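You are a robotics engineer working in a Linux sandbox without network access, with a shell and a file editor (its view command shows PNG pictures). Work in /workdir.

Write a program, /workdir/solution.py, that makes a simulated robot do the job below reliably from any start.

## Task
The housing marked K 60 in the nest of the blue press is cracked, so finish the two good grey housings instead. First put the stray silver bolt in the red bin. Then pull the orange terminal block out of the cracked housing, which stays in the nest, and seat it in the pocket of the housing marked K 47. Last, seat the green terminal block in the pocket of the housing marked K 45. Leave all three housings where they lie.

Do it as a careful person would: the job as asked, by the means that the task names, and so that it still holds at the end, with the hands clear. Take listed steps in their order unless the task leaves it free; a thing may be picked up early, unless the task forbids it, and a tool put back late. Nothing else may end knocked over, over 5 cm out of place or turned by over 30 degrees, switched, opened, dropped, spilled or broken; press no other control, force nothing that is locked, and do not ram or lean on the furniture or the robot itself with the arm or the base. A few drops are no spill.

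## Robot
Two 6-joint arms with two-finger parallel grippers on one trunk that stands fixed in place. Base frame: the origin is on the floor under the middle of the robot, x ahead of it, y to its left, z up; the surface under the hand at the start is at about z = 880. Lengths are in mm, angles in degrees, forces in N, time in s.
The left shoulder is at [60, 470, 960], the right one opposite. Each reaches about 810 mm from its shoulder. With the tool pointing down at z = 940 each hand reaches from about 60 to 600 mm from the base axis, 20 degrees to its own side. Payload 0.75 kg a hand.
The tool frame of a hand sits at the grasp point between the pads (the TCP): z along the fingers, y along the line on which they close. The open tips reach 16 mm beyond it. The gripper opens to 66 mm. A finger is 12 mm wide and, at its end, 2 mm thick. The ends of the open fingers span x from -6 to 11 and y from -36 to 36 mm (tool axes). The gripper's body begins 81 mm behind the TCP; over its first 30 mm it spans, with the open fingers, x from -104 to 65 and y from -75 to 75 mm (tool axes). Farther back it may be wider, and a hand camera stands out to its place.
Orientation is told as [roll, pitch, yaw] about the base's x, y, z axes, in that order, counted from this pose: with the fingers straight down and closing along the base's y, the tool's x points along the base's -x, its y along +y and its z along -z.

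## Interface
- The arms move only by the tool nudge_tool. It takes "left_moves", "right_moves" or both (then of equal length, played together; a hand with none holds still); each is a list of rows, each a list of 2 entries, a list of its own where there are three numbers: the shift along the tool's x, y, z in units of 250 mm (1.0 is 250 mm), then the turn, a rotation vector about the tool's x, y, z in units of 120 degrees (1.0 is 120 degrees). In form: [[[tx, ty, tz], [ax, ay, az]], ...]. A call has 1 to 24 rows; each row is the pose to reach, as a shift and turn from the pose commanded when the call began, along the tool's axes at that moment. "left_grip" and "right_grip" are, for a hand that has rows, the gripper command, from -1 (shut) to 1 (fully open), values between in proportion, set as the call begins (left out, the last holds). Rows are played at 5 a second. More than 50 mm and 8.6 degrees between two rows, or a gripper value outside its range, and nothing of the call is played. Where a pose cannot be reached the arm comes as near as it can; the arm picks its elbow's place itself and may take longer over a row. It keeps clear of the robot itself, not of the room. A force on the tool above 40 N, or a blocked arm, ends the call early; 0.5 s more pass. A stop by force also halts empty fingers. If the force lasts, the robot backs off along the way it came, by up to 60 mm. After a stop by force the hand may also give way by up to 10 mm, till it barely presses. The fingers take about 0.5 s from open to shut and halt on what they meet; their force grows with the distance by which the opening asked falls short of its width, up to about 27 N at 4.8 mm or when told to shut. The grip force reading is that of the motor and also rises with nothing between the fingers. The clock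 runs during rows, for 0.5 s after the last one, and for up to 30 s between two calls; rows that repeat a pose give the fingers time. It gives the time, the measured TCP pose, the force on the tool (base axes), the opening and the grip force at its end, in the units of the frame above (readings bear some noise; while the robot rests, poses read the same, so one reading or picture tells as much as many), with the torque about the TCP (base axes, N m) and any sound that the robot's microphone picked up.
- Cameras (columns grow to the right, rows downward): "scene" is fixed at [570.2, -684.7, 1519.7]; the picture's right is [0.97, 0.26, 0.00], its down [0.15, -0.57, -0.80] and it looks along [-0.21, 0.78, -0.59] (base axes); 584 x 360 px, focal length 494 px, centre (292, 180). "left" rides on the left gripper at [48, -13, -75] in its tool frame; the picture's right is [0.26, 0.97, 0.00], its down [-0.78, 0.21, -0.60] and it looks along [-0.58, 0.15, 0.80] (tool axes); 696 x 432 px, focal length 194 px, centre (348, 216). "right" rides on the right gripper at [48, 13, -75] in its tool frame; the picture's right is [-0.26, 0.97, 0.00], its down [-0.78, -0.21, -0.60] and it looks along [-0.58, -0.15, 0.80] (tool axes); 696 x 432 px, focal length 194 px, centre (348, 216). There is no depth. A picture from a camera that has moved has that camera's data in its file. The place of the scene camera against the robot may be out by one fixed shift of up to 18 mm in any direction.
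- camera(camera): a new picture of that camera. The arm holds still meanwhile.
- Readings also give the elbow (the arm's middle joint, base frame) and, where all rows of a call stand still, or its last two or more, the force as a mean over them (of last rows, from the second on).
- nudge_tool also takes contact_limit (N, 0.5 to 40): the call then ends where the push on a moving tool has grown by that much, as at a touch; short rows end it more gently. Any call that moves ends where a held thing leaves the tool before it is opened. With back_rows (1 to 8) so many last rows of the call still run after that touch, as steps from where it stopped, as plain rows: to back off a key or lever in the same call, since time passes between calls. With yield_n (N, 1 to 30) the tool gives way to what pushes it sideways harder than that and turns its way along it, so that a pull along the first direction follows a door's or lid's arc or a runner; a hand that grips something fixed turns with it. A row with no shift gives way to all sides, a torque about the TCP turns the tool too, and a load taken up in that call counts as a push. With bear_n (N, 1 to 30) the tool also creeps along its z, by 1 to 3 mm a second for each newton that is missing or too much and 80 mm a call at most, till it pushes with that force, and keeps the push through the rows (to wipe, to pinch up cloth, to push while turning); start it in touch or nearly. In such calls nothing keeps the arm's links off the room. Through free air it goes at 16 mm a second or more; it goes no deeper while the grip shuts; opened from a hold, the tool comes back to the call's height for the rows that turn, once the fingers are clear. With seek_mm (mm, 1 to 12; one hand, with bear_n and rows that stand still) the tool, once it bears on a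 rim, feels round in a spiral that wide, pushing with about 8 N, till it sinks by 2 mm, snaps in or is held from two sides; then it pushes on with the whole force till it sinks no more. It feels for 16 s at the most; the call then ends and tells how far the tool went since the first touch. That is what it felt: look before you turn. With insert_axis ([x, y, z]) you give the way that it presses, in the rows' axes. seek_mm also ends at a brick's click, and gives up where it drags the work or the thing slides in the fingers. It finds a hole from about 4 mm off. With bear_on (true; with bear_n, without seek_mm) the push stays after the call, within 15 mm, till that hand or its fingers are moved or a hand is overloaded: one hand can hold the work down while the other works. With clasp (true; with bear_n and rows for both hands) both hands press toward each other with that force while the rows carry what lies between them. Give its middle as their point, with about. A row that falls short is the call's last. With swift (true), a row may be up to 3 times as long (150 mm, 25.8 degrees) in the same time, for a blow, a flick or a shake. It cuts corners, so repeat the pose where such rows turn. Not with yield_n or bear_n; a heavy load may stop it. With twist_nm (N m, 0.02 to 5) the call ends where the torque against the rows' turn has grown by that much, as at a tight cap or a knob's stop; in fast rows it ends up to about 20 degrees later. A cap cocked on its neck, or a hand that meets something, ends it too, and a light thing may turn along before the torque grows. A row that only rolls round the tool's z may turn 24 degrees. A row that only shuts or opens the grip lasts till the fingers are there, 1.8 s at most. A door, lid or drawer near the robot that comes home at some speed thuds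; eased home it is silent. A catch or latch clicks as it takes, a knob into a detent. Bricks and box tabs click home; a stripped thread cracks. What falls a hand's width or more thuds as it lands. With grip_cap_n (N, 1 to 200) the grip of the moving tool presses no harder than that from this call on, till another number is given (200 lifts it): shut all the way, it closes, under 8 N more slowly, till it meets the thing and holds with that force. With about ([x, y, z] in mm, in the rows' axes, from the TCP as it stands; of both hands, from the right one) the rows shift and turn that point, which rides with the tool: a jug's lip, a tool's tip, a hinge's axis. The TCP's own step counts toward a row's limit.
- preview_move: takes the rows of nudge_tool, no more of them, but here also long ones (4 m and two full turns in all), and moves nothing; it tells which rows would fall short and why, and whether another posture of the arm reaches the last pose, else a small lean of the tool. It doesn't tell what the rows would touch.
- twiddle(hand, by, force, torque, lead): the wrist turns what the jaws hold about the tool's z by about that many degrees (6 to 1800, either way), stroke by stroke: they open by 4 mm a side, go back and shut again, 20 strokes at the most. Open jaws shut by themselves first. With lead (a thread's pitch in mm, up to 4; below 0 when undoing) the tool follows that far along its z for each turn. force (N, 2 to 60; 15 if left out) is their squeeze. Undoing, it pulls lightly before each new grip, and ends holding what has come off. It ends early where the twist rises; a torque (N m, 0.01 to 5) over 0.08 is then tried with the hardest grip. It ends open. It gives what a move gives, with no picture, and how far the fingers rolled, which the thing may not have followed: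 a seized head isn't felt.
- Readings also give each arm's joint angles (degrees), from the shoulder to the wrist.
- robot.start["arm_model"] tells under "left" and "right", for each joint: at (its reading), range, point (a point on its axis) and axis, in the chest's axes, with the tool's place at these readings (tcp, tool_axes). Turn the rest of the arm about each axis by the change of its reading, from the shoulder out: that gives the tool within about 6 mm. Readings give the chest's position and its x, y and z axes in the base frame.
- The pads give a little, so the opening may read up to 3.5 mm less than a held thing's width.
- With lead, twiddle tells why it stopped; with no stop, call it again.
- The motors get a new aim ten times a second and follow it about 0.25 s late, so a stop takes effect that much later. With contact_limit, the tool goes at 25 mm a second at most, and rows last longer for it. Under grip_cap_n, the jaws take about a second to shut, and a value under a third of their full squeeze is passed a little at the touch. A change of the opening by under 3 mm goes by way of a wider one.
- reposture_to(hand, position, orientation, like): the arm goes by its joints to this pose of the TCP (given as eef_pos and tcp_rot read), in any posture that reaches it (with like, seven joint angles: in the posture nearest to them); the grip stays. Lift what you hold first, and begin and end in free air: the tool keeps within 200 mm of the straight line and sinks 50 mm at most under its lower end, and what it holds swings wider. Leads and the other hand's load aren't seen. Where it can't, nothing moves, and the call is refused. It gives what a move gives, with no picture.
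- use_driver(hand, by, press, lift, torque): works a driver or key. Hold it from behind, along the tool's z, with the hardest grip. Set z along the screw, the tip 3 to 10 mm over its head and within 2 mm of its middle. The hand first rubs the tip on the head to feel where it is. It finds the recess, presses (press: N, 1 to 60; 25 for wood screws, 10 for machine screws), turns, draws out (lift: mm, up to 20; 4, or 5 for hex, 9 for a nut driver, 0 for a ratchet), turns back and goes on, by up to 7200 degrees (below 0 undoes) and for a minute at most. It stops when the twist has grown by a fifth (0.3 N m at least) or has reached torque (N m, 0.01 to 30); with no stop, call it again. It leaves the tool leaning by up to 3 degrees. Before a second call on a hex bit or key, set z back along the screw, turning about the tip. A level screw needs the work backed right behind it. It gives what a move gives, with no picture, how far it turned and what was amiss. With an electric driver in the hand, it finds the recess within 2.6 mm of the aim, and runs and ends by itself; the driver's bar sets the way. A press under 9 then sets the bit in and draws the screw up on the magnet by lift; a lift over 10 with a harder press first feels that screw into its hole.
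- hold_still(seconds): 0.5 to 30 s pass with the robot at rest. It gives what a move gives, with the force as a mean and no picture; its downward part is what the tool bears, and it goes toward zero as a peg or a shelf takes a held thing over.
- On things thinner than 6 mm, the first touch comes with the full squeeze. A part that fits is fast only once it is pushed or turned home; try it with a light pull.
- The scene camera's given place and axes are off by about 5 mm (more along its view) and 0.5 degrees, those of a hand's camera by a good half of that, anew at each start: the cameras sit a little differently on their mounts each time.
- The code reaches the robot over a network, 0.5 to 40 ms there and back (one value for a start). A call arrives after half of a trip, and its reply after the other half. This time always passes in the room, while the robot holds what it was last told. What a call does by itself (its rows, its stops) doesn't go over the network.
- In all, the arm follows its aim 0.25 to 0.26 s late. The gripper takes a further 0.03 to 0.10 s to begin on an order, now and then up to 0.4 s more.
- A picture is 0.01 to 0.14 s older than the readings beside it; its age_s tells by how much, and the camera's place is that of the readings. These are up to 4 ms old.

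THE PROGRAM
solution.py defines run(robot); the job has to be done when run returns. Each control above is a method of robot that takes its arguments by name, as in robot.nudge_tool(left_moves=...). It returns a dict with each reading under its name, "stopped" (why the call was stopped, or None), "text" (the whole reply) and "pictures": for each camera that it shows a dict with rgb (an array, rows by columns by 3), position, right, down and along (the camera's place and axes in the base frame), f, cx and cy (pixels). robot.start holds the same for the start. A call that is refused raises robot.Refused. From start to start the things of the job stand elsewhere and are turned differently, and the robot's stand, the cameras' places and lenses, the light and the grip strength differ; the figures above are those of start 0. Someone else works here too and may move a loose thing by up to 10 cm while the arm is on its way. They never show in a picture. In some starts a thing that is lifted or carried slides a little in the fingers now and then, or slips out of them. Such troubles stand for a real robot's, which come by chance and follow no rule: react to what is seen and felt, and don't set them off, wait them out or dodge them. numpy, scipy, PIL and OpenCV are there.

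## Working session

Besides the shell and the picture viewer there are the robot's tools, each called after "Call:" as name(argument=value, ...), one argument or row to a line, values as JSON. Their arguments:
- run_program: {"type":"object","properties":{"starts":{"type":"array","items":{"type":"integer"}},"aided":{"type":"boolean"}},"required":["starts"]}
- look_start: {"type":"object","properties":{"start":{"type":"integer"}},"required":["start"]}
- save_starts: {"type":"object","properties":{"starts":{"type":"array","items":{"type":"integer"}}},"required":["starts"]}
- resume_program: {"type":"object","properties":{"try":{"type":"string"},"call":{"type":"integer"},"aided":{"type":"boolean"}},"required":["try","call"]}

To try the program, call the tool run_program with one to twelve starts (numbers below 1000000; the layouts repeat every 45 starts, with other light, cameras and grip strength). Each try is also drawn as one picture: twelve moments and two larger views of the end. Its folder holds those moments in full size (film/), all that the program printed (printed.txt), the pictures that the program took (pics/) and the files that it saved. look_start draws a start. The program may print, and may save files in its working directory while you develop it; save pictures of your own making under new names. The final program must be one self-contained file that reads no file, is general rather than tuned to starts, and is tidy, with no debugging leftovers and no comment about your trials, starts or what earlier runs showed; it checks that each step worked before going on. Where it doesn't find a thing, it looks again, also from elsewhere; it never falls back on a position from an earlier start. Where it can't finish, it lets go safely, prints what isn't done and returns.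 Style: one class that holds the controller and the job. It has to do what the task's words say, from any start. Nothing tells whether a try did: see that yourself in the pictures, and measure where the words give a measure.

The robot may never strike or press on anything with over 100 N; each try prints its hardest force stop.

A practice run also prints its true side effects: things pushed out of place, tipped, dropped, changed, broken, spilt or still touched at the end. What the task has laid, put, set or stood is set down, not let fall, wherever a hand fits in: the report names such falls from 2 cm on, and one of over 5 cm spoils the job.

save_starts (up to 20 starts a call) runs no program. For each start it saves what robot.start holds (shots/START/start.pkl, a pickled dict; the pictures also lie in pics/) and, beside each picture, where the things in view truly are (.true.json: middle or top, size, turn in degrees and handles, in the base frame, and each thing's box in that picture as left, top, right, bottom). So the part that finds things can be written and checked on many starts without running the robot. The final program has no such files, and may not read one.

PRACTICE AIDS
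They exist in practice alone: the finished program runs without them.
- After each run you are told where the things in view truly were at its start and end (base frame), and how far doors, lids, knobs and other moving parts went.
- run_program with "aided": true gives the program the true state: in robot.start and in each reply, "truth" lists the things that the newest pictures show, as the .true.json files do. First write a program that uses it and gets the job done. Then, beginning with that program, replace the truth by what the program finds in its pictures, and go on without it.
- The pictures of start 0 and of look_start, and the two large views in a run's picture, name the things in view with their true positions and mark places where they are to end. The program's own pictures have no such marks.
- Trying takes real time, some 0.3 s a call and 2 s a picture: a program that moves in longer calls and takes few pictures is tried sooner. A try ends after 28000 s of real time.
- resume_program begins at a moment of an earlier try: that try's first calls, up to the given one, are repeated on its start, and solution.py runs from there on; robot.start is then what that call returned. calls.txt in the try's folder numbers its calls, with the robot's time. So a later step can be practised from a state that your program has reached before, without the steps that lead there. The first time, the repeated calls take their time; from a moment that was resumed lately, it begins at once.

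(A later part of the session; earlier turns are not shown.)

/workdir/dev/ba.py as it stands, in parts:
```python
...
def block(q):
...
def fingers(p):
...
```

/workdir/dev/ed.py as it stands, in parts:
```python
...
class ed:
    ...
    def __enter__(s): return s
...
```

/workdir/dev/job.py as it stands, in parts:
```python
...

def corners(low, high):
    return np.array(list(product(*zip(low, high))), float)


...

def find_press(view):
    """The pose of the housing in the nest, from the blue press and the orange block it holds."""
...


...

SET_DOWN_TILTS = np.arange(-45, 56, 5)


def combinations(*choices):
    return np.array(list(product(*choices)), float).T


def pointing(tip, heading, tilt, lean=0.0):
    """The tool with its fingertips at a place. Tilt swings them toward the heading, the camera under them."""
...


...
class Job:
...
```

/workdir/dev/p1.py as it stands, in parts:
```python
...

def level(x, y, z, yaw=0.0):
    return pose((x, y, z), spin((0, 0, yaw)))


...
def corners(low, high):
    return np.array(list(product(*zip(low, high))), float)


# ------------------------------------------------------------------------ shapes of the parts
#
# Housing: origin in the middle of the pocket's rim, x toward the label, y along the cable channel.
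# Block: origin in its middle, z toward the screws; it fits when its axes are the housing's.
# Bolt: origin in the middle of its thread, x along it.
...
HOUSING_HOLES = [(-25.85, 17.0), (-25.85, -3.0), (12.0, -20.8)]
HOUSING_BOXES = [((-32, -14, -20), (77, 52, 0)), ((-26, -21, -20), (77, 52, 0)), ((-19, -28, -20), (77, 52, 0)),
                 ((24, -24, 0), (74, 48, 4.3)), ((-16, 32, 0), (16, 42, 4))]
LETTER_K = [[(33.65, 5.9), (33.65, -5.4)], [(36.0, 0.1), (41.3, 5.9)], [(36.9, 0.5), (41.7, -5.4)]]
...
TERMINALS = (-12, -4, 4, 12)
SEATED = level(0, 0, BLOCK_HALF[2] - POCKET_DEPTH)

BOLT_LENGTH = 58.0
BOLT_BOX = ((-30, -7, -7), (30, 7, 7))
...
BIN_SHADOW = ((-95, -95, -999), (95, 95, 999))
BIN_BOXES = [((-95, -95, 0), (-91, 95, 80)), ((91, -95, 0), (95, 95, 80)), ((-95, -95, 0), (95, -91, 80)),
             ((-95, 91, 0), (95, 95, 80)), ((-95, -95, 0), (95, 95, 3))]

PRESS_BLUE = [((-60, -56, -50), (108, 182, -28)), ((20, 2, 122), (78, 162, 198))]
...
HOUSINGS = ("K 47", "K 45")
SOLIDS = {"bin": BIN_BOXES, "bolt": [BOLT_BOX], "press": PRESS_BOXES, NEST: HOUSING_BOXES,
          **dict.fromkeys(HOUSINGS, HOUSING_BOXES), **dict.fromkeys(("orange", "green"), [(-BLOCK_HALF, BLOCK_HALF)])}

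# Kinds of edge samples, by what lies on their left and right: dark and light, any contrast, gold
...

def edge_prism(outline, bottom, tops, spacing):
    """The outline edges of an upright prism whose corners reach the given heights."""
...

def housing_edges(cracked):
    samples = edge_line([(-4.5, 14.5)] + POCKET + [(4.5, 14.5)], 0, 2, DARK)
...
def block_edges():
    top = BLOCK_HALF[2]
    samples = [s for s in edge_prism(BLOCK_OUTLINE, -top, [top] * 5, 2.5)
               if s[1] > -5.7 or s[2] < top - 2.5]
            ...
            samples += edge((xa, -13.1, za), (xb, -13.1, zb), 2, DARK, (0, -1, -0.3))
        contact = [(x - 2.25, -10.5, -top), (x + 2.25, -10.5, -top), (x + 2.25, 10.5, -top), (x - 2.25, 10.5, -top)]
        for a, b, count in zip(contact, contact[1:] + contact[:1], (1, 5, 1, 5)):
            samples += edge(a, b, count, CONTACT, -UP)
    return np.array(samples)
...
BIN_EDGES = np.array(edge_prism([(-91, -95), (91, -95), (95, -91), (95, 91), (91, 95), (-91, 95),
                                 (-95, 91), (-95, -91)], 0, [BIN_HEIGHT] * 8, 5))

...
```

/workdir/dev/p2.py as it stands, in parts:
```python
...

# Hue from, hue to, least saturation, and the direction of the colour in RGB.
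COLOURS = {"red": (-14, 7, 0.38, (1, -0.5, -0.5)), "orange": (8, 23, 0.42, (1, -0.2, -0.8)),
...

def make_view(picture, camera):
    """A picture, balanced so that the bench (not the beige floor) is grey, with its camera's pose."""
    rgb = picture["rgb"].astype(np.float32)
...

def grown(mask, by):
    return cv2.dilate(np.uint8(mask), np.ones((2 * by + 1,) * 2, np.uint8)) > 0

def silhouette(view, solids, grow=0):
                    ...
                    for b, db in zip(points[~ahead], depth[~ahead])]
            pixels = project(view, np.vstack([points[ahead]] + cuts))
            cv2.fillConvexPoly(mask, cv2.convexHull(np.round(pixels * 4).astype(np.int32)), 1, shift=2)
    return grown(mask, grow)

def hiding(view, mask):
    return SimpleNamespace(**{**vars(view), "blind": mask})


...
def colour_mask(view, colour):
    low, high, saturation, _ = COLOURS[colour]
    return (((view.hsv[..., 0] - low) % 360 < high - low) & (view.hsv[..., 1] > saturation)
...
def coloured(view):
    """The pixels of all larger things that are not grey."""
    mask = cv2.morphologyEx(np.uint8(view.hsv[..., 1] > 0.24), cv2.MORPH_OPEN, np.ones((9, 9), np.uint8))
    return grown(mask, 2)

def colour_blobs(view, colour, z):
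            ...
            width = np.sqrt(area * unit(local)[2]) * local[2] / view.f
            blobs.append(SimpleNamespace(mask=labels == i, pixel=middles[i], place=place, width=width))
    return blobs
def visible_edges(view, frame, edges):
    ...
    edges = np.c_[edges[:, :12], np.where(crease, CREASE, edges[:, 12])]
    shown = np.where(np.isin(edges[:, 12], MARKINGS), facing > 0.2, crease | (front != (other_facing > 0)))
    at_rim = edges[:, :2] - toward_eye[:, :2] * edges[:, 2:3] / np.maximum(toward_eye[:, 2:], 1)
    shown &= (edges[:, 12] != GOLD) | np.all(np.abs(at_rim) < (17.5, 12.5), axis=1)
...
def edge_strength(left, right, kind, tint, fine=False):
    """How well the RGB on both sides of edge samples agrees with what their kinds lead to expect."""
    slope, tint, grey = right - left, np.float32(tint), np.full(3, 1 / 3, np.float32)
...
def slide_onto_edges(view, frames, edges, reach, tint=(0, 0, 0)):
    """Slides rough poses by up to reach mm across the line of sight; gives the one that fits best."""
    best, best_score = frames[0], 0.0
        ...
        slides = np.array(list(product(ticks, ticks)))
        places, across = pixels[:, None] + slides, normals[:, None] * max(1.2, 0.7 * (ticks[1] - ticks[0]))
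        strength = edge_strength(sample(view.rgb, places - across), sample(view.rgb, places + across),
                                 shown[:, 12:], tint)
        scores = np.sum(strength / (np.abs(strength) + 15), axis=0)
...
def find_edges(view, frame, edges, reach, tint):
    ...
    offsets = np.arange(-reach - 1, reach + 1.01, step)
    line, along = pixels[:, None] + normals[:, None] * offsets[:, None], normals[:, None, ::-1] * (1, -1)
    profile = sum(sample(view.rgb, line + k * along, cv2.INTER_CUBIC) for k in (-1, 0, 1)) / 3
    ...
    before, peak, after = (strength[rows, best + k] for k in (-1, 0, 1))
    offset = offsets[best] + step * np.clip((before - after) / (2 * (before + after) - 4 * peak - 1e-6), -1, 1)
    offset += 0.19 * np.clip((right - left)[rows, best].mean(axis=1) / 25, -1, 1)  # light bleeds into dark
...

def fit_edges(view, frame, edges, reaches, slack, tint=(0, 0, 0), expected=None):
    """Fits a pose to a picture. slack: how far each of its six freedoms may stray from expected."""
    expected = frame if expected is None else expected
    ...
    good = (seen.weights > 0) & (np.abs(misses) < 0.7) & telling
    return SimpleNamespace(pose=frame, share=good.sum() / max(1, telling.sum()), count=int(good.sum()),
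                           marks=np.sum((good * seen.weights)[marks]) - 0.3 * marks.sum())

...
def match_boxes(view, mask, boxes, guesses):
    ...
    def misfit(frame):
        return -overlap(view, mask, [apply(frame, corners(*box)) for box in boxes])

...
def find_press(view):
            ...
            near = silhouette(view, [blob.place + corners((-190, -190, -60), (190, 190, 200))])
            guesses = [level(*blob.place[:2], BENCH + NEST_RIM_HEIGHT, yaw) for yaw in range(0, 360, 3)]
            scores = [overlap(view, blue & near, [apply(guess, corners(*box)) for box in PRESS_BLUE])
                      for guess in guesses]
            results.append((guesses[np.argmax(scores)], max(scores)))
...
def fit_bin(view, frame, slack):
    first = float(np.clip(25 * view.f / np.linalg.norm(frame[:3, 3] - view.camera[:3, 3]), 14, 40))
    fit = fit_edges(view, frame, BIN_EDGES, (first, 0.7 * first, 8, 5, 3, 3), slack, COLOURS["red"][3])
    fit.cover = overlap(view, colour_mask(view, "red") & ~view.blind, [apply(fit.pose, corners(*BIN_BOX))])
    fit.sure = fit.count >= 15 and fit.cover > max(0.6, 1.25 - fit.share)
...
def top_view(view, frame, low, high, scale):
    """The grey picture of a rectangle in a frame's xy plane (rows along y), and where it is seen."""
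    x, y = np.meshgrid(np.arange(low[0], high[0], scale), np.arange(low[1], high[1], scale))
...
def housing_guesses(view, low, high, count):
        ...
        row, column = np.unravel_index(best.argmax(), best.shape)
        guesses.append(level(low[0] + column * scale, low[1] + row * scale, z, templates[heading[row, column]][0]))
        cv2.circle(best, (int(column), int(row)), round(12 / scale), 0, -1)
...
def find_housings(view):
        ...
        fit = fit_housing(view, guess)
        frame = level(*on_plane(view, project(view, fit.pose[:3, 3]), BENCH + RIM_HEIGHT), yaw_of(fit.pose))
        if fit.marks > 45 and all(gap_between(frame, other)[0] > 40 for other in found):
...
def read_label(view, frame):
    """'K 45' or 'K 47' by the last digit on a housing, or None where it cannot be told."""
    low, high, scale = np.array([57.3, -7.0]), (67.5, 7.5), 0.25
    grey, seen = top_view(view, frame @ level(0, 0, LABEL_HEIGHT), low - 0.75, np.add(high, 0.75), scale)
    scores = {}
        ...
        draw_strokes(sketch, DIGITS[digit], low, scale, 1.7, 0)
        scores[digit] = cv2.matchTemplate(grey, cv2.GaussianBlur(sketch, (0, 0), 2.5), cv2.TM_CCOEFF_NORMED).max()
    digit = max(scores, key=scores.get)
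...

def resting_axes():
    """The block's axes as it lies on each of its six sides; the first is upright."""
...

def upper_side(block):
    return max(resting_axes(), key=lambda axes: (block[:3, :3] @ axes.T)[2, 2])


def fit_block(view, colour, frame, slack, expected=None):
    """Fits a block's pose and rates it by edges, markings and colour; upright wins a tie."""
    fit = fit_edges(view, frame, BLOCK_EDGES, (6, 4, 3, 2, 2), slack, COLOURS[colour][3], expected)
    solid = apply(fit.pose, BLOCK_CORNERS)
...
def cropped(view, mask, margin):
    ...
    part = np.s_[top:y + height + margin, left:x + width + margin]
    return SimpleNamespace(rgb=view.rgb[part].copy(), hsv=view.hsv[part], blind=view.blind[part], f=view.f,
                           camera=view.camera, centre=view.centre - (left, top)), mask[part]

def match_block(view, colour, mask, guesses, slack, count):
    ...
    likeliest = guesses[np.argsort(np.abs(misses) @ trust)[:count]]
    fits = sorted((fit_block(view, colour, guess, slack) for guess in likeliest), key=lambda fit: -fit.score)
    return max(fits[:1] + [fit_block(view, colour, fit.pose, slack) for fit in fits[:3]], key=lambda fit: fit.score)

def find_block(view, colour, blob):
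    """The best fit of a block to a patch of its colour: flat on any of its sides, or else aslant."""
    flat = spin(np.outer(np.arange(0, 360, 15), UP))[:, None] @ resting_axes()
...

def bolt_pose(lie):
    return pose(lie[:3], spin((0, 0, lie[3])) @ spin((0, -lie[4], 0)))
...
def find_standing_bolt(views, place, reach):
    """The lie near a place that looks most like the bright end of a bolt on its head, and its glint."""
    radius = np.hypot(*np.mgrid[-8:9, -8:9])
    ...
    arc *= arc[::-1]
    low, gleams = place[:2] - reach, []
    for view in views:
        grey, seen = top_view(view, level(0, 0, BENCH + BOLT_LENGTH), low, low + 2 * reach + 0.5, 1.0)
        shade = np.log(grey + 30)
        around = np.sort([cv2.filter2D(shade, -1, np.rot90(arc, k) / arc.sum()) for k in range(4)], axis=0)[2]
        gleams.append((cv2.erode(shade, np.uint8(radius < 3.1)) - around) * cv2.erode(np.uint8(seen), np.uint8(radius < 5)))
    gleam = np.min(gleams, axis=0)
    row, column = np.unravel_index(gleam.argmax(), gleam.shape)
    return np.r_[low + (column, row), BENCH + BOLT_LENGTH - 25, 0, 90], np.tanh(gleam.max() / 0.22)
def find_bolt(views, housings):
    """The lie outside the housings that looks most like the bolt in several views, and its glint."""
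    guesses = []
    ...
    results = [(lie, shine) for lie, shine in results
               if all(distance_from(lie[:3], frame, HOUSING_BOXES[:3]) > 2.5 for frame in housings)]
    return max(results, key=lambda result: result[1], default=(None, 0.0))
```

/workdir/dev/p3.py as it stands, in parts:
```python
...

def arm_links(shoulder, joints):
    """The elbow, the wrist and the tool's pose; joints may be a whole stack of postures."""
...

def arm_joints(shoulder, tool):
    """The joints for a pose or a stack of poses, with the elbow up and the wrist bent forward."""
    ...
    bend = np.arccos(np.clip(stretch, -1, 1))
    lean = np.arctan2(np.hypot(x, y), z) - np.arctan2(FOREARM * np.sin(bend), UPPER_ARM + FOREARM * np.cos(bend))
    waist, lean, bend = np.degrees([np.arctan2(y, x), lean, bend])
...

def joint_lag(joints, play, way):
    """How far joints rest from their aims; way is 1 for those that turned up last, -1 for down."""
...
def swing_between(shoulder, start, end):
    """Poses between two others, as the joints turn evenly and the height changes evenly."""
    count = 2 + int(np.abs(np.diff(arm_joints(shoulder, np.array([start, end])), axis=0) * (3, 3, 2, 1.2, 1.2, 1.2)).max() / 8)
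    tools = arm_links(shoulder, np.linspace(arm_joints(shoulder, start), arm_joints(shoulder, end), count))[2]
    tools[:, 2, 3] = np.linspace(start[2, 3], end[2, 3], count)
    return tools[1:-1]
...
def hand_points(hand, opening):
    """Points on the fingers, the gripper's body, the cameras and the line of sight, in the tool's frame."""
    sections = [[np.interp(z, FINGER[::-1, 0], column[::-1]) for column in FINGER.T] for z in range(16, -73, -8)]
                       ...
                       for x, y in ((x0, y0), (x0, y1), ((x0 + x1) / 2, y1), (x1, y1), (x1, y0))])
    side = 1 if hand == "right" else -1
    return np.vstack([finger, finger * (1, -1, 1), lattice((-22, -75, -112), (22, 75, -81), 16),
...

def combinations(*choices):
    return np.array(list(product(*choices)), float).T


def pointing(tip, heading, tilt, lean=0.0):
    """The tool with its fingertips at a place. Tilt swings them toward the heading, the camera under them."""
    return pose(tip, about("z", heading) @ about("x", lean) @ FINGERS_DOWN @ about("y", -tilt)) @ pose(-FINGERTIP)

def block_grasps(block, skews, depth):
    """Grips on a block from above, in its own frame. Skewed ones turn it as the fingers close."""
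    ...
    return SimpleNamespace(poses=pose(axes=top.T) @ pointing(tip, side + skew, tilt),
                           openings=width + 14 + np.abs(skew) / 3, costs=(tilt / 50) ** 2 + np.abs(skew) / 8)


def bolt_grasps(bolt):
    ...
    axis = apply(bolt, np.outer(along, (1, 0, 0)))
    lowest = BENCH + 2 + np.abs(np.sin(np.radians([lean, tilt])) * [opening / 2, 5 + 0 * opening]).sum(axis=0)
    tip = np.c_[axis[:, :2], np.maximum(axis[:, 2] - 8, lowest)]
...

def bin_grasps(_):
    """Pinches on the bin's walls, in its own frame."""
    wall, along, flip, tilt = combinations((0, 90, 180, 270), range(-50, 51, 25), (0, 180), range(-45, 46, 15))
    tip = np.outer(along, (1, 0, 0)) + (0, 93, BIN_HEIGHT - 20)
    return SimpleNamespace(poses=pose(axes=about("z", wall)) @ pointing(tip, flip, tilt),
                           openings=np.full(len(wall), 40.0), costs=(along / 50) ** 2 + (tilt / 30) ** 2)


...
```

```bash
cd /workdir/dev; cat > e1.py <<'E'
from ed import ed
with ed('p1.py') as e:
    e.rep('''HOUSING_BOXES = [((-32, -14, -20), (77, 52, 0)), ((-26, -21, -20), (77, 52, 0)), ((-19, -28, -20), (77, 52, 0)),
                 ((24, -24, 0), (74, 48, 4.3)), ((-16, 32, 0), (16, 42, 4))]''',
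'''HOUSING_BODY = [((x, y, -20), (77, 52, 0)) for x, y in ((-32, -14), (-26, -21), (-19, -28))]
HOUSING_BOXES = HOUSING_BODY + [((24, -24, 0), (74, 48, 4.3)), ((-16, 32, 0), (16, 42, 4))]''')
    e.rep('''BIN_BOXES = [((-95, -95, 0), (-91, 95, 80)), ((91, -95, 0), (95, 95, 80)), ((-95, -95, 0), (95, -91, 80)),
             ((-95, 91, 0), (95, 95, 80)), ((-95, -95, 0), (95, 95, 3))]''',
'''BIN_BOXES = [((-95, -95, 0), (-91, 95, 80)), ((91, -95, 0), (95, 95, 80)),
             ((-95, -95, 0), (95, -91, 80)), ((-95, 91, 0), (95, 95, 80)),
             ((-95, -95, 0), (95, 95, 3))]''')
    e.rep('''SOLIDS = {"bin": BIN_BOXES, "bolt": [BOLT_BOX], "press": PRESS_BOXES, NEST: HOUSING_BOXES,
          **dict.fromkeys(HOUSINGS, HOUSING_BOXES), **dict.fromkeys(("orange", "green"), [(-BLOCK_HALF, BLOCK_HALF)])}''',
'''SOLIDS = {"bin": BIN_BOXES, "bolt": [BOLT_BOX], "press": PRESS_BOXES,
          **dict.fromkeys((NEST, *HOUSINGS), HOUSING_BOXES),
          **dict.fromkeys(("orange", "green"), [(-BLOCK_HALF, BLOCK_HALF)])}''')
    e.between('def edge_prism(','def housing_edges','''def edge_prism(outline, bottom, top, spacing):
    """The outline edges of an upright prism."""
    outline = np.array(outline, float)
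    sides = np.roll(outline, -1, axis=0) - outline
    faces = np.c_[unit(sides)[:, ::-1] * (1, -1), np.zeros(len(sides))]
    samples = []
    for i, (a, b) in enumerate(zip(outline, outline + sides)):
        count = int(np.linalg.norm(b - a) / spacing)
        samples += edge((*a, top), (*b, top), count, OUTLINE, UP, faces[i])
        samples += edge((*a, bottom), (*b, bottom), count, OUTLINE, faces[i], -UP)
        samples += edge((*a, bottom), (*a, top), int((top - bottom) / spacing), OUTLINE,
                        faces[i - 1], faces[i])
    return samples


''')
    e.rep('edge_prism(BLOCK_OUTLINE, -top, [top] * 5, 2.5)','edge_prism(BLOCK_OUTLINE, -top, top, 2.5)')
    e.rep('0, [BIN_HEIGHT] * 8, 5))','0, BIN_HEIGHT, 5))')
    e.rep('''        contact = [(x - 2.25, -10.5, -top), (x + 2.25, -10.5, -top), (x + 2.25, 10.5, -top), (x - 2.25, 10.5, -top)]
        for a, b, count in zip(contact, contact[1:] + contact[:1], (1, 5, 1, 5)):
            samples += edge(a, b, count, CONTACT, -UP)''','''        contact = [(x - 2.25, -10.5), (x + 2.25, -10.5), (x + 2.25, 10.5), (x - 2.25, 10.5)]
        for a, b, count in zip(contact, contact[1:] + contact[:1], (1, 5, 1, 5)):
            samples += edge((*a, -top), (*b, -top), count, CONTACT, -UP)''')
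    e.rep('''def level(x, y, z, yaw=0.0):
''','''def level(x, y, z, yaw=0.0):
    """The pose of a thing that lies flat."""
''')
with ed('p2.py') as e:
    e.rep('"""A picture, balanced so that the bench (not the beige floor) is grey, with its camera\'s pose."""',
          '"""A picture, balanced so that the bench (not the floor) is grey, with its camera\'s pose."""')
    e.rep('''            pixels = project(view, np.vstack([points[ahead]] + cuts))
            cv2.fillConvexPoly(mask, cv2.convexHull(np.round(pixels * 4).astype(np.int32)), 1, shift=2)''',
'''            pixels = project(view, np.vstack([points[ahead]] + cuts))
            cv2.fillConvexPoly(mask, cv2.convexHull(np.int32(np.round(pixels * 4))), 1, shift=2)''')
    e.rep('''def hiding(view, mask):
''','''def hiding(view, mask):
    """The same view, blind to the pixels of a mask."""
''')
    e.rep('''    mask = cv2.morphologyEx(np.uint8(view.hsv[..., 1] > 0.24), cv2.MORPH_OPEN, np.ones((9, 9), np.uint8))
    return grown(mask, 2)''','''    return grown(cv2.morphologyEx(np.uint8(view.hsv[..., 1] > 0.24), cv2.MORPH_OPEN, square(9)), 2)''')
    e.rep('''def grown(mask, by):
    return cv2.dilate(np.uint8(mask), np.ones((2 * by + 1,) * 2, np.uint8)) > 0''','''def square(size):
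    return np.ones((size, size), np.uint8)


def grown(mask, by):
    return cv2.dilate(np.uint8(mask), square(2 * by + 1)) > 0''')
    for n in (3,5,13): e.rep('np.ones((%d, %d), np.uint8)'%(n,n),'square(%d)'%n,0)
    e.rep('''            blobs.append(SimpleNamespace(mask=labels == i, pixel=middles[i], place=place, width=width))''',
'''            blobs.append(SimpleNamespace(mask=labels == i, place=place, width=width))''')
    e.rep('''    shown = np.where(np.isin(edges[:, 12], MARKINGS), facing > 0.2, crease | (front != (other_facing > 0)))''',
'''    shown = np.where(np.isin(edges[:, 12], MARKINGS), facing > 0.2,
                     crease | (front != (other_facing > 0)))''')
    e.rep('"""How well the RGB on both sides of edge samples agrees with what their kinds lead to expect."""',
          '"""How well the RGB on both sides of edge samples agrees with their kinds."""')
    e.rep('"""Slides rough poses by up to reach mm across the line of sight; gives the one that fits best."""',
          '"""Slides rough poses by up to reach mm across the line of sight, and gives the best one."""')
    e.rep('''        places, across = pixels[:, None] + slides, normals[:, None] * max(1.2, 0.7 * (ticks[1] - ticks[0]))
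        strength = edge_strength(sample(view.rgb, places - across), sample(view.rgb, places + across),
                                 shown[:, 12:], tint)''','''        across = normals[:, None] * max(1.2, 0.7 * (ticks[1] - ticks[0]))
        left, right = (sample(view.rgb, pixels[:, None] + slides + k * across) for k in (-1, 1))
        strength = edge_strength(left, right, shown[:, 12:], tint)''')
    e.rep('''    line, along = pixels[:, None] + normals[:, None] * offsets[:, None], normals[:, None, ::-1] * (1, -1)''',
'''    line = pixels[:, None] + normals[:, None] * offsets[:, None]
    along = normals[:, None, ::-1] * (1, -1)''')
    e.between('    offset = offsets[best] + step *','def fit_edges','''    vertex = np.clip((before - after) / (2 * (before + after) - 4 * peak - 1e-6), -1, 1)
    bleeding_light = 0.19 * np.clip((right - left)[rows, best].mean(axis=1) / 25, -1, 1)
    offset = offsets[best] + step * vertex + bleeding_light
    found = (peak > 4) & (peak >= before) & (peak >= after)
    return SimpleNamespace(points=edges[:, :3], kinds=edges[:, 12], normals=normals,
                           pixels=pixels + normals * offset[:, None],
                           weights=found * np.clip(peak / 25, 0, 1))


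''')
    e.rep('''    """Fits a pose to a picture. slack: how far each of its six freedoms may stray from expected."""''',
'''    """Fits a pose to a picture; slack is how far its six freedoms may stray from expected.

    The fit tells the count and the share of the samples that lie on an edge, and how clearly the
    markings show (marks).
    """''')
    e.rep('''    return SimpleNamespace(pose=frame, share=good.sum() / max(1, telling.sum()), count=int(good.sum()),
                           marks=''','''    return SimpleNamespace(pose=frame, share=good.sum() / max(1, telling.sum()), count=good.sum(),
                           marks=''')
    e.rep('''            guesses = [level(*blob.place[:2], BENCH + NEST_RIM_HEIGHT, yaw) for yaw in range(0, 360, 3)]
            scores = [overlap(view, blue & near, [apply(guess, corners(*box)) for box in PRESS_BLUE])
                      for guess in guesses]''','''            guesses = [level(*blob.place[:2], BENCH + NEST_RIM_HEIGHT, yaw)
                       for yaw in range(0, 360, 3)]
            scores = [overlap(view, blue & near, solids_at(guess, PRESS_BLUE)) for guess in guesses]''')
    e.rep('[apply(frame, corners(*box)) for box in boxes])','solids_at(frame, boxes))')
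    e.rep('''    fit = fit_edges(view, frame, BIN_EDGES, (first, 0.7 * first, 8, 5, 3, 3), slack, COLOURS["red"][3])
    fit.cover = overlap(view, colour_mask(view, "red") & ~view.blind, [apply(fit.pose, corners(*BIN_BOX))])''',
'''    fit = fit_edges(view, frame, BIN_EDGES, (first, 0.7 * first, 8, 5, 3, 3), slack, TINTS["red"])
    red = colour_mask(view, "red") & ~view.blind
    fit.cover = overlap(view, red, solids_at(fit.pose, [BIN_BOX]))''')
    e.between('# Hue from, hue to','def make_view','''# For each colour: hue from, hue to and least saturation, and its direction in RGB.
COLOURS = {"red": (-14, 7, 0.38), "orange": (8, 23, 0.42),
           "green": (95, 165, 0.26), "blue": (205, 232, 0.26)}
TINTS = {"red": (1, -0.5, -0.5), "orange": (1, -0.2, -0.8), "green": (-0.5, 1, -0.5)}


''')
    e.rep('low, high, saturation, _ = COLOURS[colour]','low, high, saturation = COLOURS[colour]')
    e.rep('COLOURS[colour][3]','TINTS[colour]')
    e.rep('"""The grey picture of a rectangle in a frame\'s xy plane (rows along y), and where it is seen."""',
          '"""The grey picture of a rectangle in a frame\'s xy plane, and which parts of it are seen."""')
    e.rep('''        guesses.append(level(low[0] + column * scale, low[1] + row * scale, z, templates[heading[row, column]][0]))''',
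'''        yaw = templates[heading[row, column]][0]
        guesses.append(level(low[0] + column * scale, low[1] + row * scale, z, yaw))''')
    e.rep('''        frame = level(*on_plane(view, project(view, fit.pose[:3, 3]), BENCH + RIM_HEIGHT), yaw_of(fit.pose))''',
'''        place = on_plane(view, project(view, fit.pose[:3, 3]), BENCH + RIM_HEIGHT)
        frame = level(*place, yaw_of(fit.pose))''')
    e.rep('''    low, high, scale = np.array([57.3, -7.0]), (67.5, 7.5), 0.25
    grey, seen = top_view(view, frame @ level(0, 0, LABEL_HEIGHT), low - 0.75, np.add(high, 0.75), scale)''',
'''    low, high, scale = np.array([57.3, -7.0]), np.array([67.5, 7.5]), 0.25
    grey, seen = top_view(view, frame @ level(0, 0, LABEL_HEIGHT), low - 0.75, high + 0.75, scale)''')
    e.rep('''        scores[digit] = cv2.matchTemplate(grey, cv2.GaussianBlur(sketch, (0, 0), 2.5), cv2.TM_CCOEFF_NORMED).max()''',
'''        sketch = cv2.GaussianBlur(sketch, (0, 0), 2.5)
        scores[digit] = cv2.matchTemplate(grey, sketch, cv2.TM_CCOEFF_NORMED).max()''')
    e.between('def resting_axes','def fit_block','''def upper_side(block):
    """That one of RESTING_AXES which turns the same side of the block up."""
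    return max(RESTING_AXES, key=lambda axes: (block[:3, :3] @ axes.T)[2, 2])


''')
    e.rep('''    return SimpleNamespace(rgb=view.rgb[part].copy(), hsv=view.hsv[part], blind=view.blind[part], f=view.f,
                           camera=view.camera, centre=view.centre - (left, top)), mask[part]''',
'''    crop = SimpleNamespace(rgb=view.rgb[part].copy(), hsv=view.hsv[part], blind=view.blind[part],
                           camera=view.camera, f=view.f, centre=view.centre - (left, top))
    return crop, mask[part]''')
    e.rep('''    fits = sorted((fit_block(view, colour, guess, slack) for guess in likeliest), key=lambda fit: -fit.score)
    return max(fits[:1] + [fit_block(view, colour, fit.pose, slack) for fit in fits[:3]], key=lambda fit: fit.score)''',
'''    fits = [fit_block(view, colour, guess, slack) for guess in likeliest]
    fits.sort(key=lambda fit: -fit.score)
    refits = [fit_block(view, colour, fit.pose, slack) for fit in fits[:3]]
    return max(fits[:1] + refits, key=lambda fit: fit.score)''')
    e.between('''    """The best fit of a block to a patch of its colour''','def bolt_pose','''    """The best fit of a block to a patch of its colour: flat on any side, or else aslant."""
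    flat = spin(np.outer(np.arange(0, 360, 15), UP))[:, None] @ RESTING_AXES
    guesses = pose(blob.place, flat.reshape(-1, 3, 3))
    fit = match_block(view, colour, blob.mask, guesses, (10, 10, 10, 3, 3, 20), 40)
    if fit.sure and fit.share > 0.7 and fit.marks > 8:
        return fit
    guesses = pose(blob.place, Rotation.random(5000, random_state=0).as_matrix())
    aslant = match_block(view, colour, blob.mask, guesses, [15] * 6, 100)
    return aslant if aslant.score > fit.score else fit


def block_place(view, colour):
    """Roughly where a block of a colour lies on the bench, or None."""
    return next((blob.place for blob in colour_blobs(view, colour, BENCH + 14)
                 if on_bench(blob.place) and 12 < blob.width < 55), None)


def bolt_axes(lies):
    """The directions of bolts. A bolt's lie is x, y, z of its thread's middle, heading and rise."""
    heading, rise = np.radians(lies[..., 3]), np.radians(lies[..., 4])
    flat = np.cos(rise)
    return np.stack([np.cos(heading) * flat, np.sin(heading) * flat, np.sin(rise)], axis=-1)


''')
    e.rep('"""The lie near a place that looks most like the bright end of a bolt on its head, and its glint."""',
          '"""The lie near a place that looks most like a bolt on its head, and how its end gleams."""')
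    e.between('    low, gleams = place[:2] - reach, []','    gleam = np.min(gleams','''    low, gleams = place[:2] - reach, []
    for view in views:
        grey, seen = top_view(view, level(0, 0, BENCH + BOLT_LENGTH), low, low + 2 * reach + 0.5, 1)
        shade = np.log(grey + 30)
        around = [cv2.filter2D(shade, -1, np.rot90(arc, k) / arc.sum()) for k in range(4)]
        contrast = cv2.erode(shade, np.uint8(radius < 3.1)) - np.sort(around, axis=0)[2]
        gleams.append(contrast * cv2.erode(np.uint8(seen), np.uint8(radius < 5)))
''')
    e.rep('"""The lie outside the housings that looks most like the bolt in several views, and its glint."""',
          '"""The lie outside the housings that looks most like the bolt in all views, and its glint."""')
    e.rep('HOUSING_BOXES[:3]','HOUSING_BODY')
with ed('p1.py') as e:
    e.rep('''    return np.array(list(product(*zip(low, high))), float)
''','''    return np.array(list(product(*zip(low, high))), float)


def solids_at(frame, boxes):
    """The corners of each of some boxes, which are given by two corners in a frame."""
    return [apply(frame, corners(*box)) for box in boxes]
''')
    e.rep('''SEATED = level(0, 0, BLOCK_HALF[2] - POCKET_DEPTH)
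''','''SEATED = level(0, 0, BLOCK_HALF[2] - POCKET_DEPTH)
RESTING_AXES = spin([(0, 0, 0), (90, 0, 0), (-90, 0, 0), (0, 90, 0), (0, -90, 0), (180, 0, 0)])
''')
with ed('p3.py') as e:
    e.between('    lean = np.arctan2(np.hypot(x, y), z) -','def joint_lag','''    forearm_share = np.arctan2(FOREARM * np.sin(bend), UPPER_ARM + FOREARM * np.cos(bend))
    lean = np.arctan2(np.hypot(x, y), z) - forearm_share
    waist, lean, bend = np.degrees([np.arctan2(y, x), lean, bend])
    hand = about("y", -lean - bend) @ about("z", -waist) @ tool[..., :3, :3]
    wrist = np.degrees([np.arctan2(hand[..., 1, 2], hand[..., 0, 2]),
                        np.arccos(np.clip(hand[..., 2, 2], -1, 1)),
                        np.arctan2(hand[..., 2, 1], -hand[..., 2, 0])])
    return np.stack([waist, lean, bend, *wrist], axis=-1)


''')
    e.between('    count = 2 + int(np.abs(np.diff(arm_joints','    tools[:, 2, 3] = np.linspace','''    first, last = arm_joints(shoulder, np.array([start, end]))
    count = 2 + int(np.abs((last - first) * (3, 3, 2, 1.2, 1.2, 1.2)).max() / 8)
    tools = arm_links(shoulder, np.linspace(first, last, count))[2]
''')
    e.between('''    """Points on the fingers, the gripper's body''','    side = 1 if hand','''    """Points on the fingers, the gripper, the cameras and the line of sight, in tool axes."""
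    sections = [[np.interp(z, FINGER[::-1, 0], column[::-1]) for column in FINGER.T]
                for z in range(16, -73, -8)]
    finger = np.array([(x, opening / 2 + y, z) for z, x0, x1, y0, y1 in sections
                       for x, y in ((x0, y0), (x0, y1), ((x0 + x1) / 2, y1), (x1, y1), (x1, y0))])
''')
    e.between('''    """The tool with its fingertips at a place.''','def block_grasps','''    """The tool with its fingertips at a place; tilt swings them from down toward the heading."""
    axes = about("z", heading) @ about("x", lean) @ FINGERS_DOWN @ about("y", -tilt)
    return pose(tip, axes) @ pose(-FINGERTIP)


''')
    e.rep('''                           openings=width + 14 + np.abs(skew) / 3, costs=(tilt / 50) ** 2 + np.abs(skew) / 8)''',
'''                           openings=width + 14 + np.abs(skew) / 3,
                           costs=(tilt / 50) ** 2 + np.abs(skew) / 8)''')
    e.between('    lowest = BENCH + 2 + np.abs(np.sin','def bin_grasps','''    dip = np.abs(np.sin(np.radians([lean, tilt])))
    lowest = BENCH + 2 + (dip[0] * opening / 2 + dip[1] * 5)
    tip = np.c_[axis[:, :2], np.maximum(axis[:, 2] - 8, lowest)]
    shallow = np.maximum(tip[:, 2] - axis[:, 2] + 6, 0)
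    costs = (((along + 8 * bolt[2, 0]) / 14) ** 2 + (tilt / 40) ** 2 + (lean / 20) ** 2
             + (28 - opening) / 10 + shallow ** 2 / 2)
    return SimpleNamespace(poses=inverse(bolt) @ pointing(tip, yaw_of(bolt) + turn, tilt, lean),
                           openings=opening, costs=costs)


''')
    e.rep('''range(-50, 51, 25), (0, 180), range(-45, 46, 15))''','''range(-50, 51, 25), (0, 180),
                                           range(-45, 46, 15))''')
    e.rep('''                           openings=np.full(len(wall), 40.0), costs=''','''                           openings=np.full(len(wall), 40.0),
                           costs=''')
    e.between('def arm_links','def arm_joints','''def arm_tool(shoulder, joints):
    """The tool's pose for a posture, or for each of a stack."""
    waist, lean, bend, roll, flex, twist = np.moveaxis(np.asarray(joints, float), -1, 0)
    forearm = about("z", waist) @ about("y", lean + bend)
    axes = forearm @ about("z", roll) @ about("y", flex) @ about("z", twist)
    elbow = shoulder + UPPER_ARM * (about("z", waist) @ about("y", lean))[..., 2]
    wrist = elbow + FOREARM * forearm[..., 2]
    return pose(wrist + HAND_LENGTH * axes[..., 2], axes)


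''')
    e.rep('arm_links(shoulder, np.linspace(first, last, count))[2]','arm_tool(shoulder, np.linspace(first, last, count))')
    e.rep('''def combinations(*choices):
''','''def combinations(*choices):
    """All ways to take one of each list of choices, as one array for each list."""
''')
E
PYTHONPATH=. python3 e1.py && grep -n "arm_links" p*.py | grep -v "\[2\]"; grep -n "\.pixel\b" p*.py; awk 'length>100{print FILENAME":"FNR": "$0}' p1.py p2.py p3.py
```

```text
(no output)
```

```bash
cd /workdir/dev; cp p4.py p4_v3.txt; cat > p4.py <<'E'


# --------------------------------------------------------------------------------------- job

class Job:
    """The controller and the job. A step that meets a setback is taken up again."""

    HOVER = 95.0       # height from which a hand comes down on a thing
    PATIENCE = 500.0   # seconds for one step

    def __init__(self, robot):
        self.robot, self.state = robot, robot.start
        self.setbacks = (RuntimeError, ValueError, cv2.error, robot.Refused)
        chest = np.array(robot.start["chest position"])
        self.shoulder = {hand: chest + robot.start["arm_model"][hand]["point"][1] for hand in HANDS}
        self.mount = {hand: self.find_mount(hand) for hand in HANDS}

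        # The pose each arm was last told, and how far its joints stay behind their aims.
        self.aim, self.aim_known, self.play = {}, {}, dict.fromkeys(HANDS, JOINT_PLAY)
        for hand in HANDS:
            self.guess_aim(hand)

        # How far the joints are from their readings, and the covariance of that estimate.
        self.offsets = {hand: np.zeros(6) for hand in HANDS}
        self.doubt = {hand: np.diag(OFFSET_SPREAD ** 2) for hand in HANDS}

        self.hand = None                 # the working hand; the other one is parked
        self.held = None                 # what it holds, with its pose in the tool's frame
        self.things = {}                 # the poses of all other things
        self.bin_trail = [np.zeros(3)]   # the shifts of the bin from its place, one for each slide

    # ------------------------------------------------------------------------------- moving

    def reading(self, hand):
        axes = Rotation.from_euler("xyz", self.state[hand + "_tcp_rot"], degrees=True).as_matrix()
        return pose(self.state[hand + "_eef_pos"], axes @ FINGERS_DOWN)

    def joints(self, hand):
        return arm_joints(self.shoulder[hand], self.reading(hand))

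    def tool(self):
        """The working hand's pose: its reading, corrected by what its camera has shown."""
        return arm_tool(self.shoulder[self.hand], self.joints(self.hand) + self.offsets[self.hand])

    def opening(self):
        return self.state[self.hand + "_opening"]

    def guess_aim(self, hand):
        """Guesses the pose that an arm was last told; its next free move puts the guess right."""
        joints = self.joints(hand)
        aim = joints - joint_lag(joints, self.play[hand], 0)
        self.aim[hand], self.aim_known[hand] = arm_tool(self.shoulder[hand], aim), False

    def send(self, aims, retries=3, **options):
        """Plays poses. A stop is a setback, unless the readings show it to be a false alarm."""
        hand, rows, step = self.hand, [], 30 if self.held else 48
        for aim in aims:
            rows += list(line_between(rows[-1] if rows else self.aim[hand], aim, step, 8.4))
        while rows:
            steps = inverse(self.aim[hand]) @ rows[:24]
            moves = [[(step[:3, 3] / 250).tolist(), (turn_of(step[:3, :3]) / 120).tolist()]
                     for step in steps]
            self.state = self.robot.nudge_tool(**{hand + "_moves": moves}, **options)
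            stopped, push = self.state["stopped"], self.state[hand + "_contact_force"]
            self.aim[hand] = self.aim[hand] @ steps[-1]
            if stopped:
                self.state = self.robot.hold_still(seconds=1.0)
                self.guess_aim(hand)
            self.check_hold()
            mere_friction = self.joints(hand)[2] < STRETCHED and push[2] < 15
            if not stopped:
                rows = rows[24:]
            elif retries and (mere_friction or "left the tool" in stopped):
                retries -= 1
                gaps = [sum(gap_between(self.aim[hand], row)) for row in rows[:24]]
                rows = rows[np.argmin(gaps):]
            else:
                raise RuntimeError(stopped)

    def check_hold(self):
        if self.held and self.held.name != "bin" and self.opening() < 0.4 * self.held.width - 2:
            name, self.held = self.held.name, None
            self.things[name] = level(*self.tool()[:2, 3], BENCH + 10)
            raise RuntimeError(f"{name}: slipped out of the fingers")

    def grip(self, opening, rows=2):
        order = min(1, 2 * opening / FULL_OPENING - 1)
        self.send([self.aim[self.hand]] * rows, **{self.hand + "_grip": order})

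    def follow(self, path, free=True):
        """Plays a path of poses, leading each joint by its play, which free moves teach it."""
        hand, shoulder = self.hand, self.shoulder[self.hand]
        joints = arm_joints(shoulder, np.array(path)) - self.offsets[hand]
        joints = np.vstack([self.joints(hand), joints])
        way = np.clip(np.diff(joints, axis=0) * len(path) / 0.1, -1, 1)
        lag = joint_lag(joints, self.play[hand], np.vstack([way[0], way]))
        aims = arm_tool(shoulder, joints - lag)
        self.send([*aims, aims[-1]])
        miss = self.joints(hand) - joints[-1]
        if free and self.aim_known[hand]:
            lesson = np.clip(miss, -0.8, 0.8) * (0.2 + np.outer((0.1, -0.1), way[-1]))
            self.play[hand] = np.clip(self.play[hand] + lesson, JOINT_PLAY - 1.8, JOINT_PLAY + 1.8)
        elif free:
            self.aim[hand] = arm_tool(shoulder, joints[-1] - lag[-1] + miss)
            self.aim_known[hand] = True

    def move(self, goal, step=15):
        self.follow(line_between(self.tool(), goal, step))

    def press(self, goal):
        """A slow move that may end in contact."""
        self.follow(line_between(self.tool(), goal, 4), free=False)

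    def sink(self, depth):
        """Lowers the hand, or leans on what it touches, by turning the shoulder alone."""
        hand, shoulder = self.hand, self.shoulder[self.hand]
        aim = arm_joints(shoulder, self.aim[hand])
        aim[1] = max(aim[1], self.joints(hand)[1] - self.play[hand][0, 1])
        turn = np.degrees(depth / np.linalg.norm(self.tool()[:2, 3] - shoulder[:2])) * np.eye(6)[1]
        self.send(arm_tool(shoulder, np.linspace(aim, aim + turn, 4)))

    def above(self, hand, tools, height, straight=25):
        """Poses on the way out from tool poses: straight up at first, then also back."""
        shift = height * UP - 0.8 * max(0, height - straight) * tools[..., :3, 2] * (1, 1, 0)
        wrist = tools[..., :3, 3] - HAND_LENGTH * tools[..., :3, 2] - self.shoulder[hand]
        before, after = np.linalg.norm([wrist + 20 * UP, wrist + shift], axis=-1, keepdims=True)
        overreach = np.maximum(after - np.maximum(before, EASY_REACH), 0)
        return shifted(tools, shift - 1.2 * overreach * unit((wrist + shift) * (1, 1, 0)))

    def rise(self, height):
        heights = np.linspace(0, height, 2 + int(height / 15))[1:]
        self.follow([self.above(self.hand, self.tool(), each) for each in heights])

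    def route(self, goal, cruise, straight):
        """Poses that lead out from here up to a cruising height, across, and down to the goal."""
        hand, points, legs = self.hand, self.body(), []
        for end, rising in ((self.tool(), straight), (goal, 25)):
            lift = max(0, cruise - apply(end, points)[:, 2].min())
            legs.append([self.above(hand, end, height, rising)
                         for height in np.linspace(0, lift, 1 + int(np.ceil(lift / 20)))])
        up, down = legs
        across = swing_between(self.shoulder[hand], up[-1], down[-1])
        return np.array([self.tool(), *up[straight >= 0:], *across, *down[::-1]])

    def travel(self, goal):
        """Goes to a pose in free air by the lowest way that keeps clear of everything."""
        options = []
        for straight, cruise in product((25, -15), range(35 if self.held else 105, 230, 20)):
            way = self.route(goal, BENCH + cruise, straight)
            places = apply(way, self.body())
            gaps = self.clearance(places).min(axis=1)
            leaving, arriving = (gaps[end] + np.abs(places - places[end]).max(axis=(1, 2)) / 5
                                 for end in (0, -1))
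            shortfall = np.max(np.minimum(30, np.minimum(leaving, arriving) - 4) - gaps)
            options.append((shortfall, gaps.min(), way))
            if shortfall <= 0:
                break
        shortfall, gap, way = min(options, key=lambda option: option[0])
        if shortfall > 5 and gap < 4:
            raise RuntimeError("no free way")
        self.follow(way[1:])

    def park(self):
        if self.hand:
            if self.tool()[2, 3] < BENCH + 80:
                self.rise(40)
            self.travel(pointing(self.shoulder[self.hand] + (250, 0, 150), 0, 0))
            self.hand = None

    def work_with(self, hand):
        if hand != self.hand:
            self.park()
            self.hand = hand

    # ----------------------------------------------------------------------------- planning

    def body(self):
        """Points on the working hand and on what it holds, in the tool's frame."""
        points = hand_points(self.hand, self.opening())
        return np.vstack([points, self.load()]) if self.held else points

    def load(self):
        return apply(self.held.pose, lattice(*SOLIDS[self.held.name][-1], 14))

    def clearance(self, points, skip=()):
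        """How far points are from the bench and from the things on it."""
        gaps = np.full(points.shape[:-1], 999.0) if "bench" in skip else points[..., 2] - BENCH
        for name, frame in self.things.items():
            if name not in skip:
                gaps = np.minimum(gaps, distance_from(points, frame, SOLIDS[name]))
        return gaps

    def inland(self, places):
        """How far places are from the bench's edge."""
        return -distance_from(places, self.things["press"], [BENCH_SHADOW])

    def nearer_hand(self, place, lead=0):
        """The hand whose shoulder is nearer to a place; the working hand has a lead."""
        return min(HANDS, key=lambda hand: np.linalg.norm(place - self.shoulder[hand])
                   - lead * (hand == self.hand))

    def strain(self, hand, tools, openings, skip=()):
        """What speaks against each tool pose and its way out: joint limits and lack of room."""
        stages = np.array([self.above(hand, tools, height) for height in (0, 20, 55, self.HOVER)])
        joints = arm_joints(self.shoulder[hand], stages)
        spare = joint_room(joints).min(axis=0)
        possible = (spare > 0) & (np.ptp(joints, axis=0).max(axis=1) < 90)
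        costs = 3 * np.maximum(1 - spare / 12, 0) ** 2 + stretch_costs(joints[1])
        costs[~possible] = np.inf
        openings = np.broadcast_to(openings, costs.shape)
        for opening in np.unique(openings[possible]):
            chosen = possible & (openings == opening)
            points = hand_points(hand, opening)
            behind_tips = FINGERTIP[2] - points[:, 2]
            places = apply(stages[:, chosen], points)
            gaps = np.minimum(self.clearance(places, (*skip, "bench")),
                              np.where(behind_tips > 20, places[..., 2] - BENCH, 99))
            room = (gaps / np.minimum(2 + behind_tips / 10, 13)).min(axis=(0, 2))
            costs[chosen] += np.where(room > 0.1, 4 * np.maximum(1.5 - room, 0) ** 2, np.inf)
        return costs

    def ranked_grasps(self, name, grasps, sequel, skip):
        """Hands and grips for a thing, cheapest first; sequel gives the costs of what follows."""
        options = []
        for hand in HANDS:
            tools = self.things[name] @ grasps.poses
            costs = grasps.costs + self.strain(hand, tools, grasps.openings, skip)
            possible = np.isfinite(costs)
            if possible.any():
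                costs[possible] += sequel(hand, grasps.poses[possible])
            if hand == self.hand:
                costs -= 0.7 * np.exp(-np.abs(tools - self.tool())[:, :3, :3].max(axis=(1, 2)))
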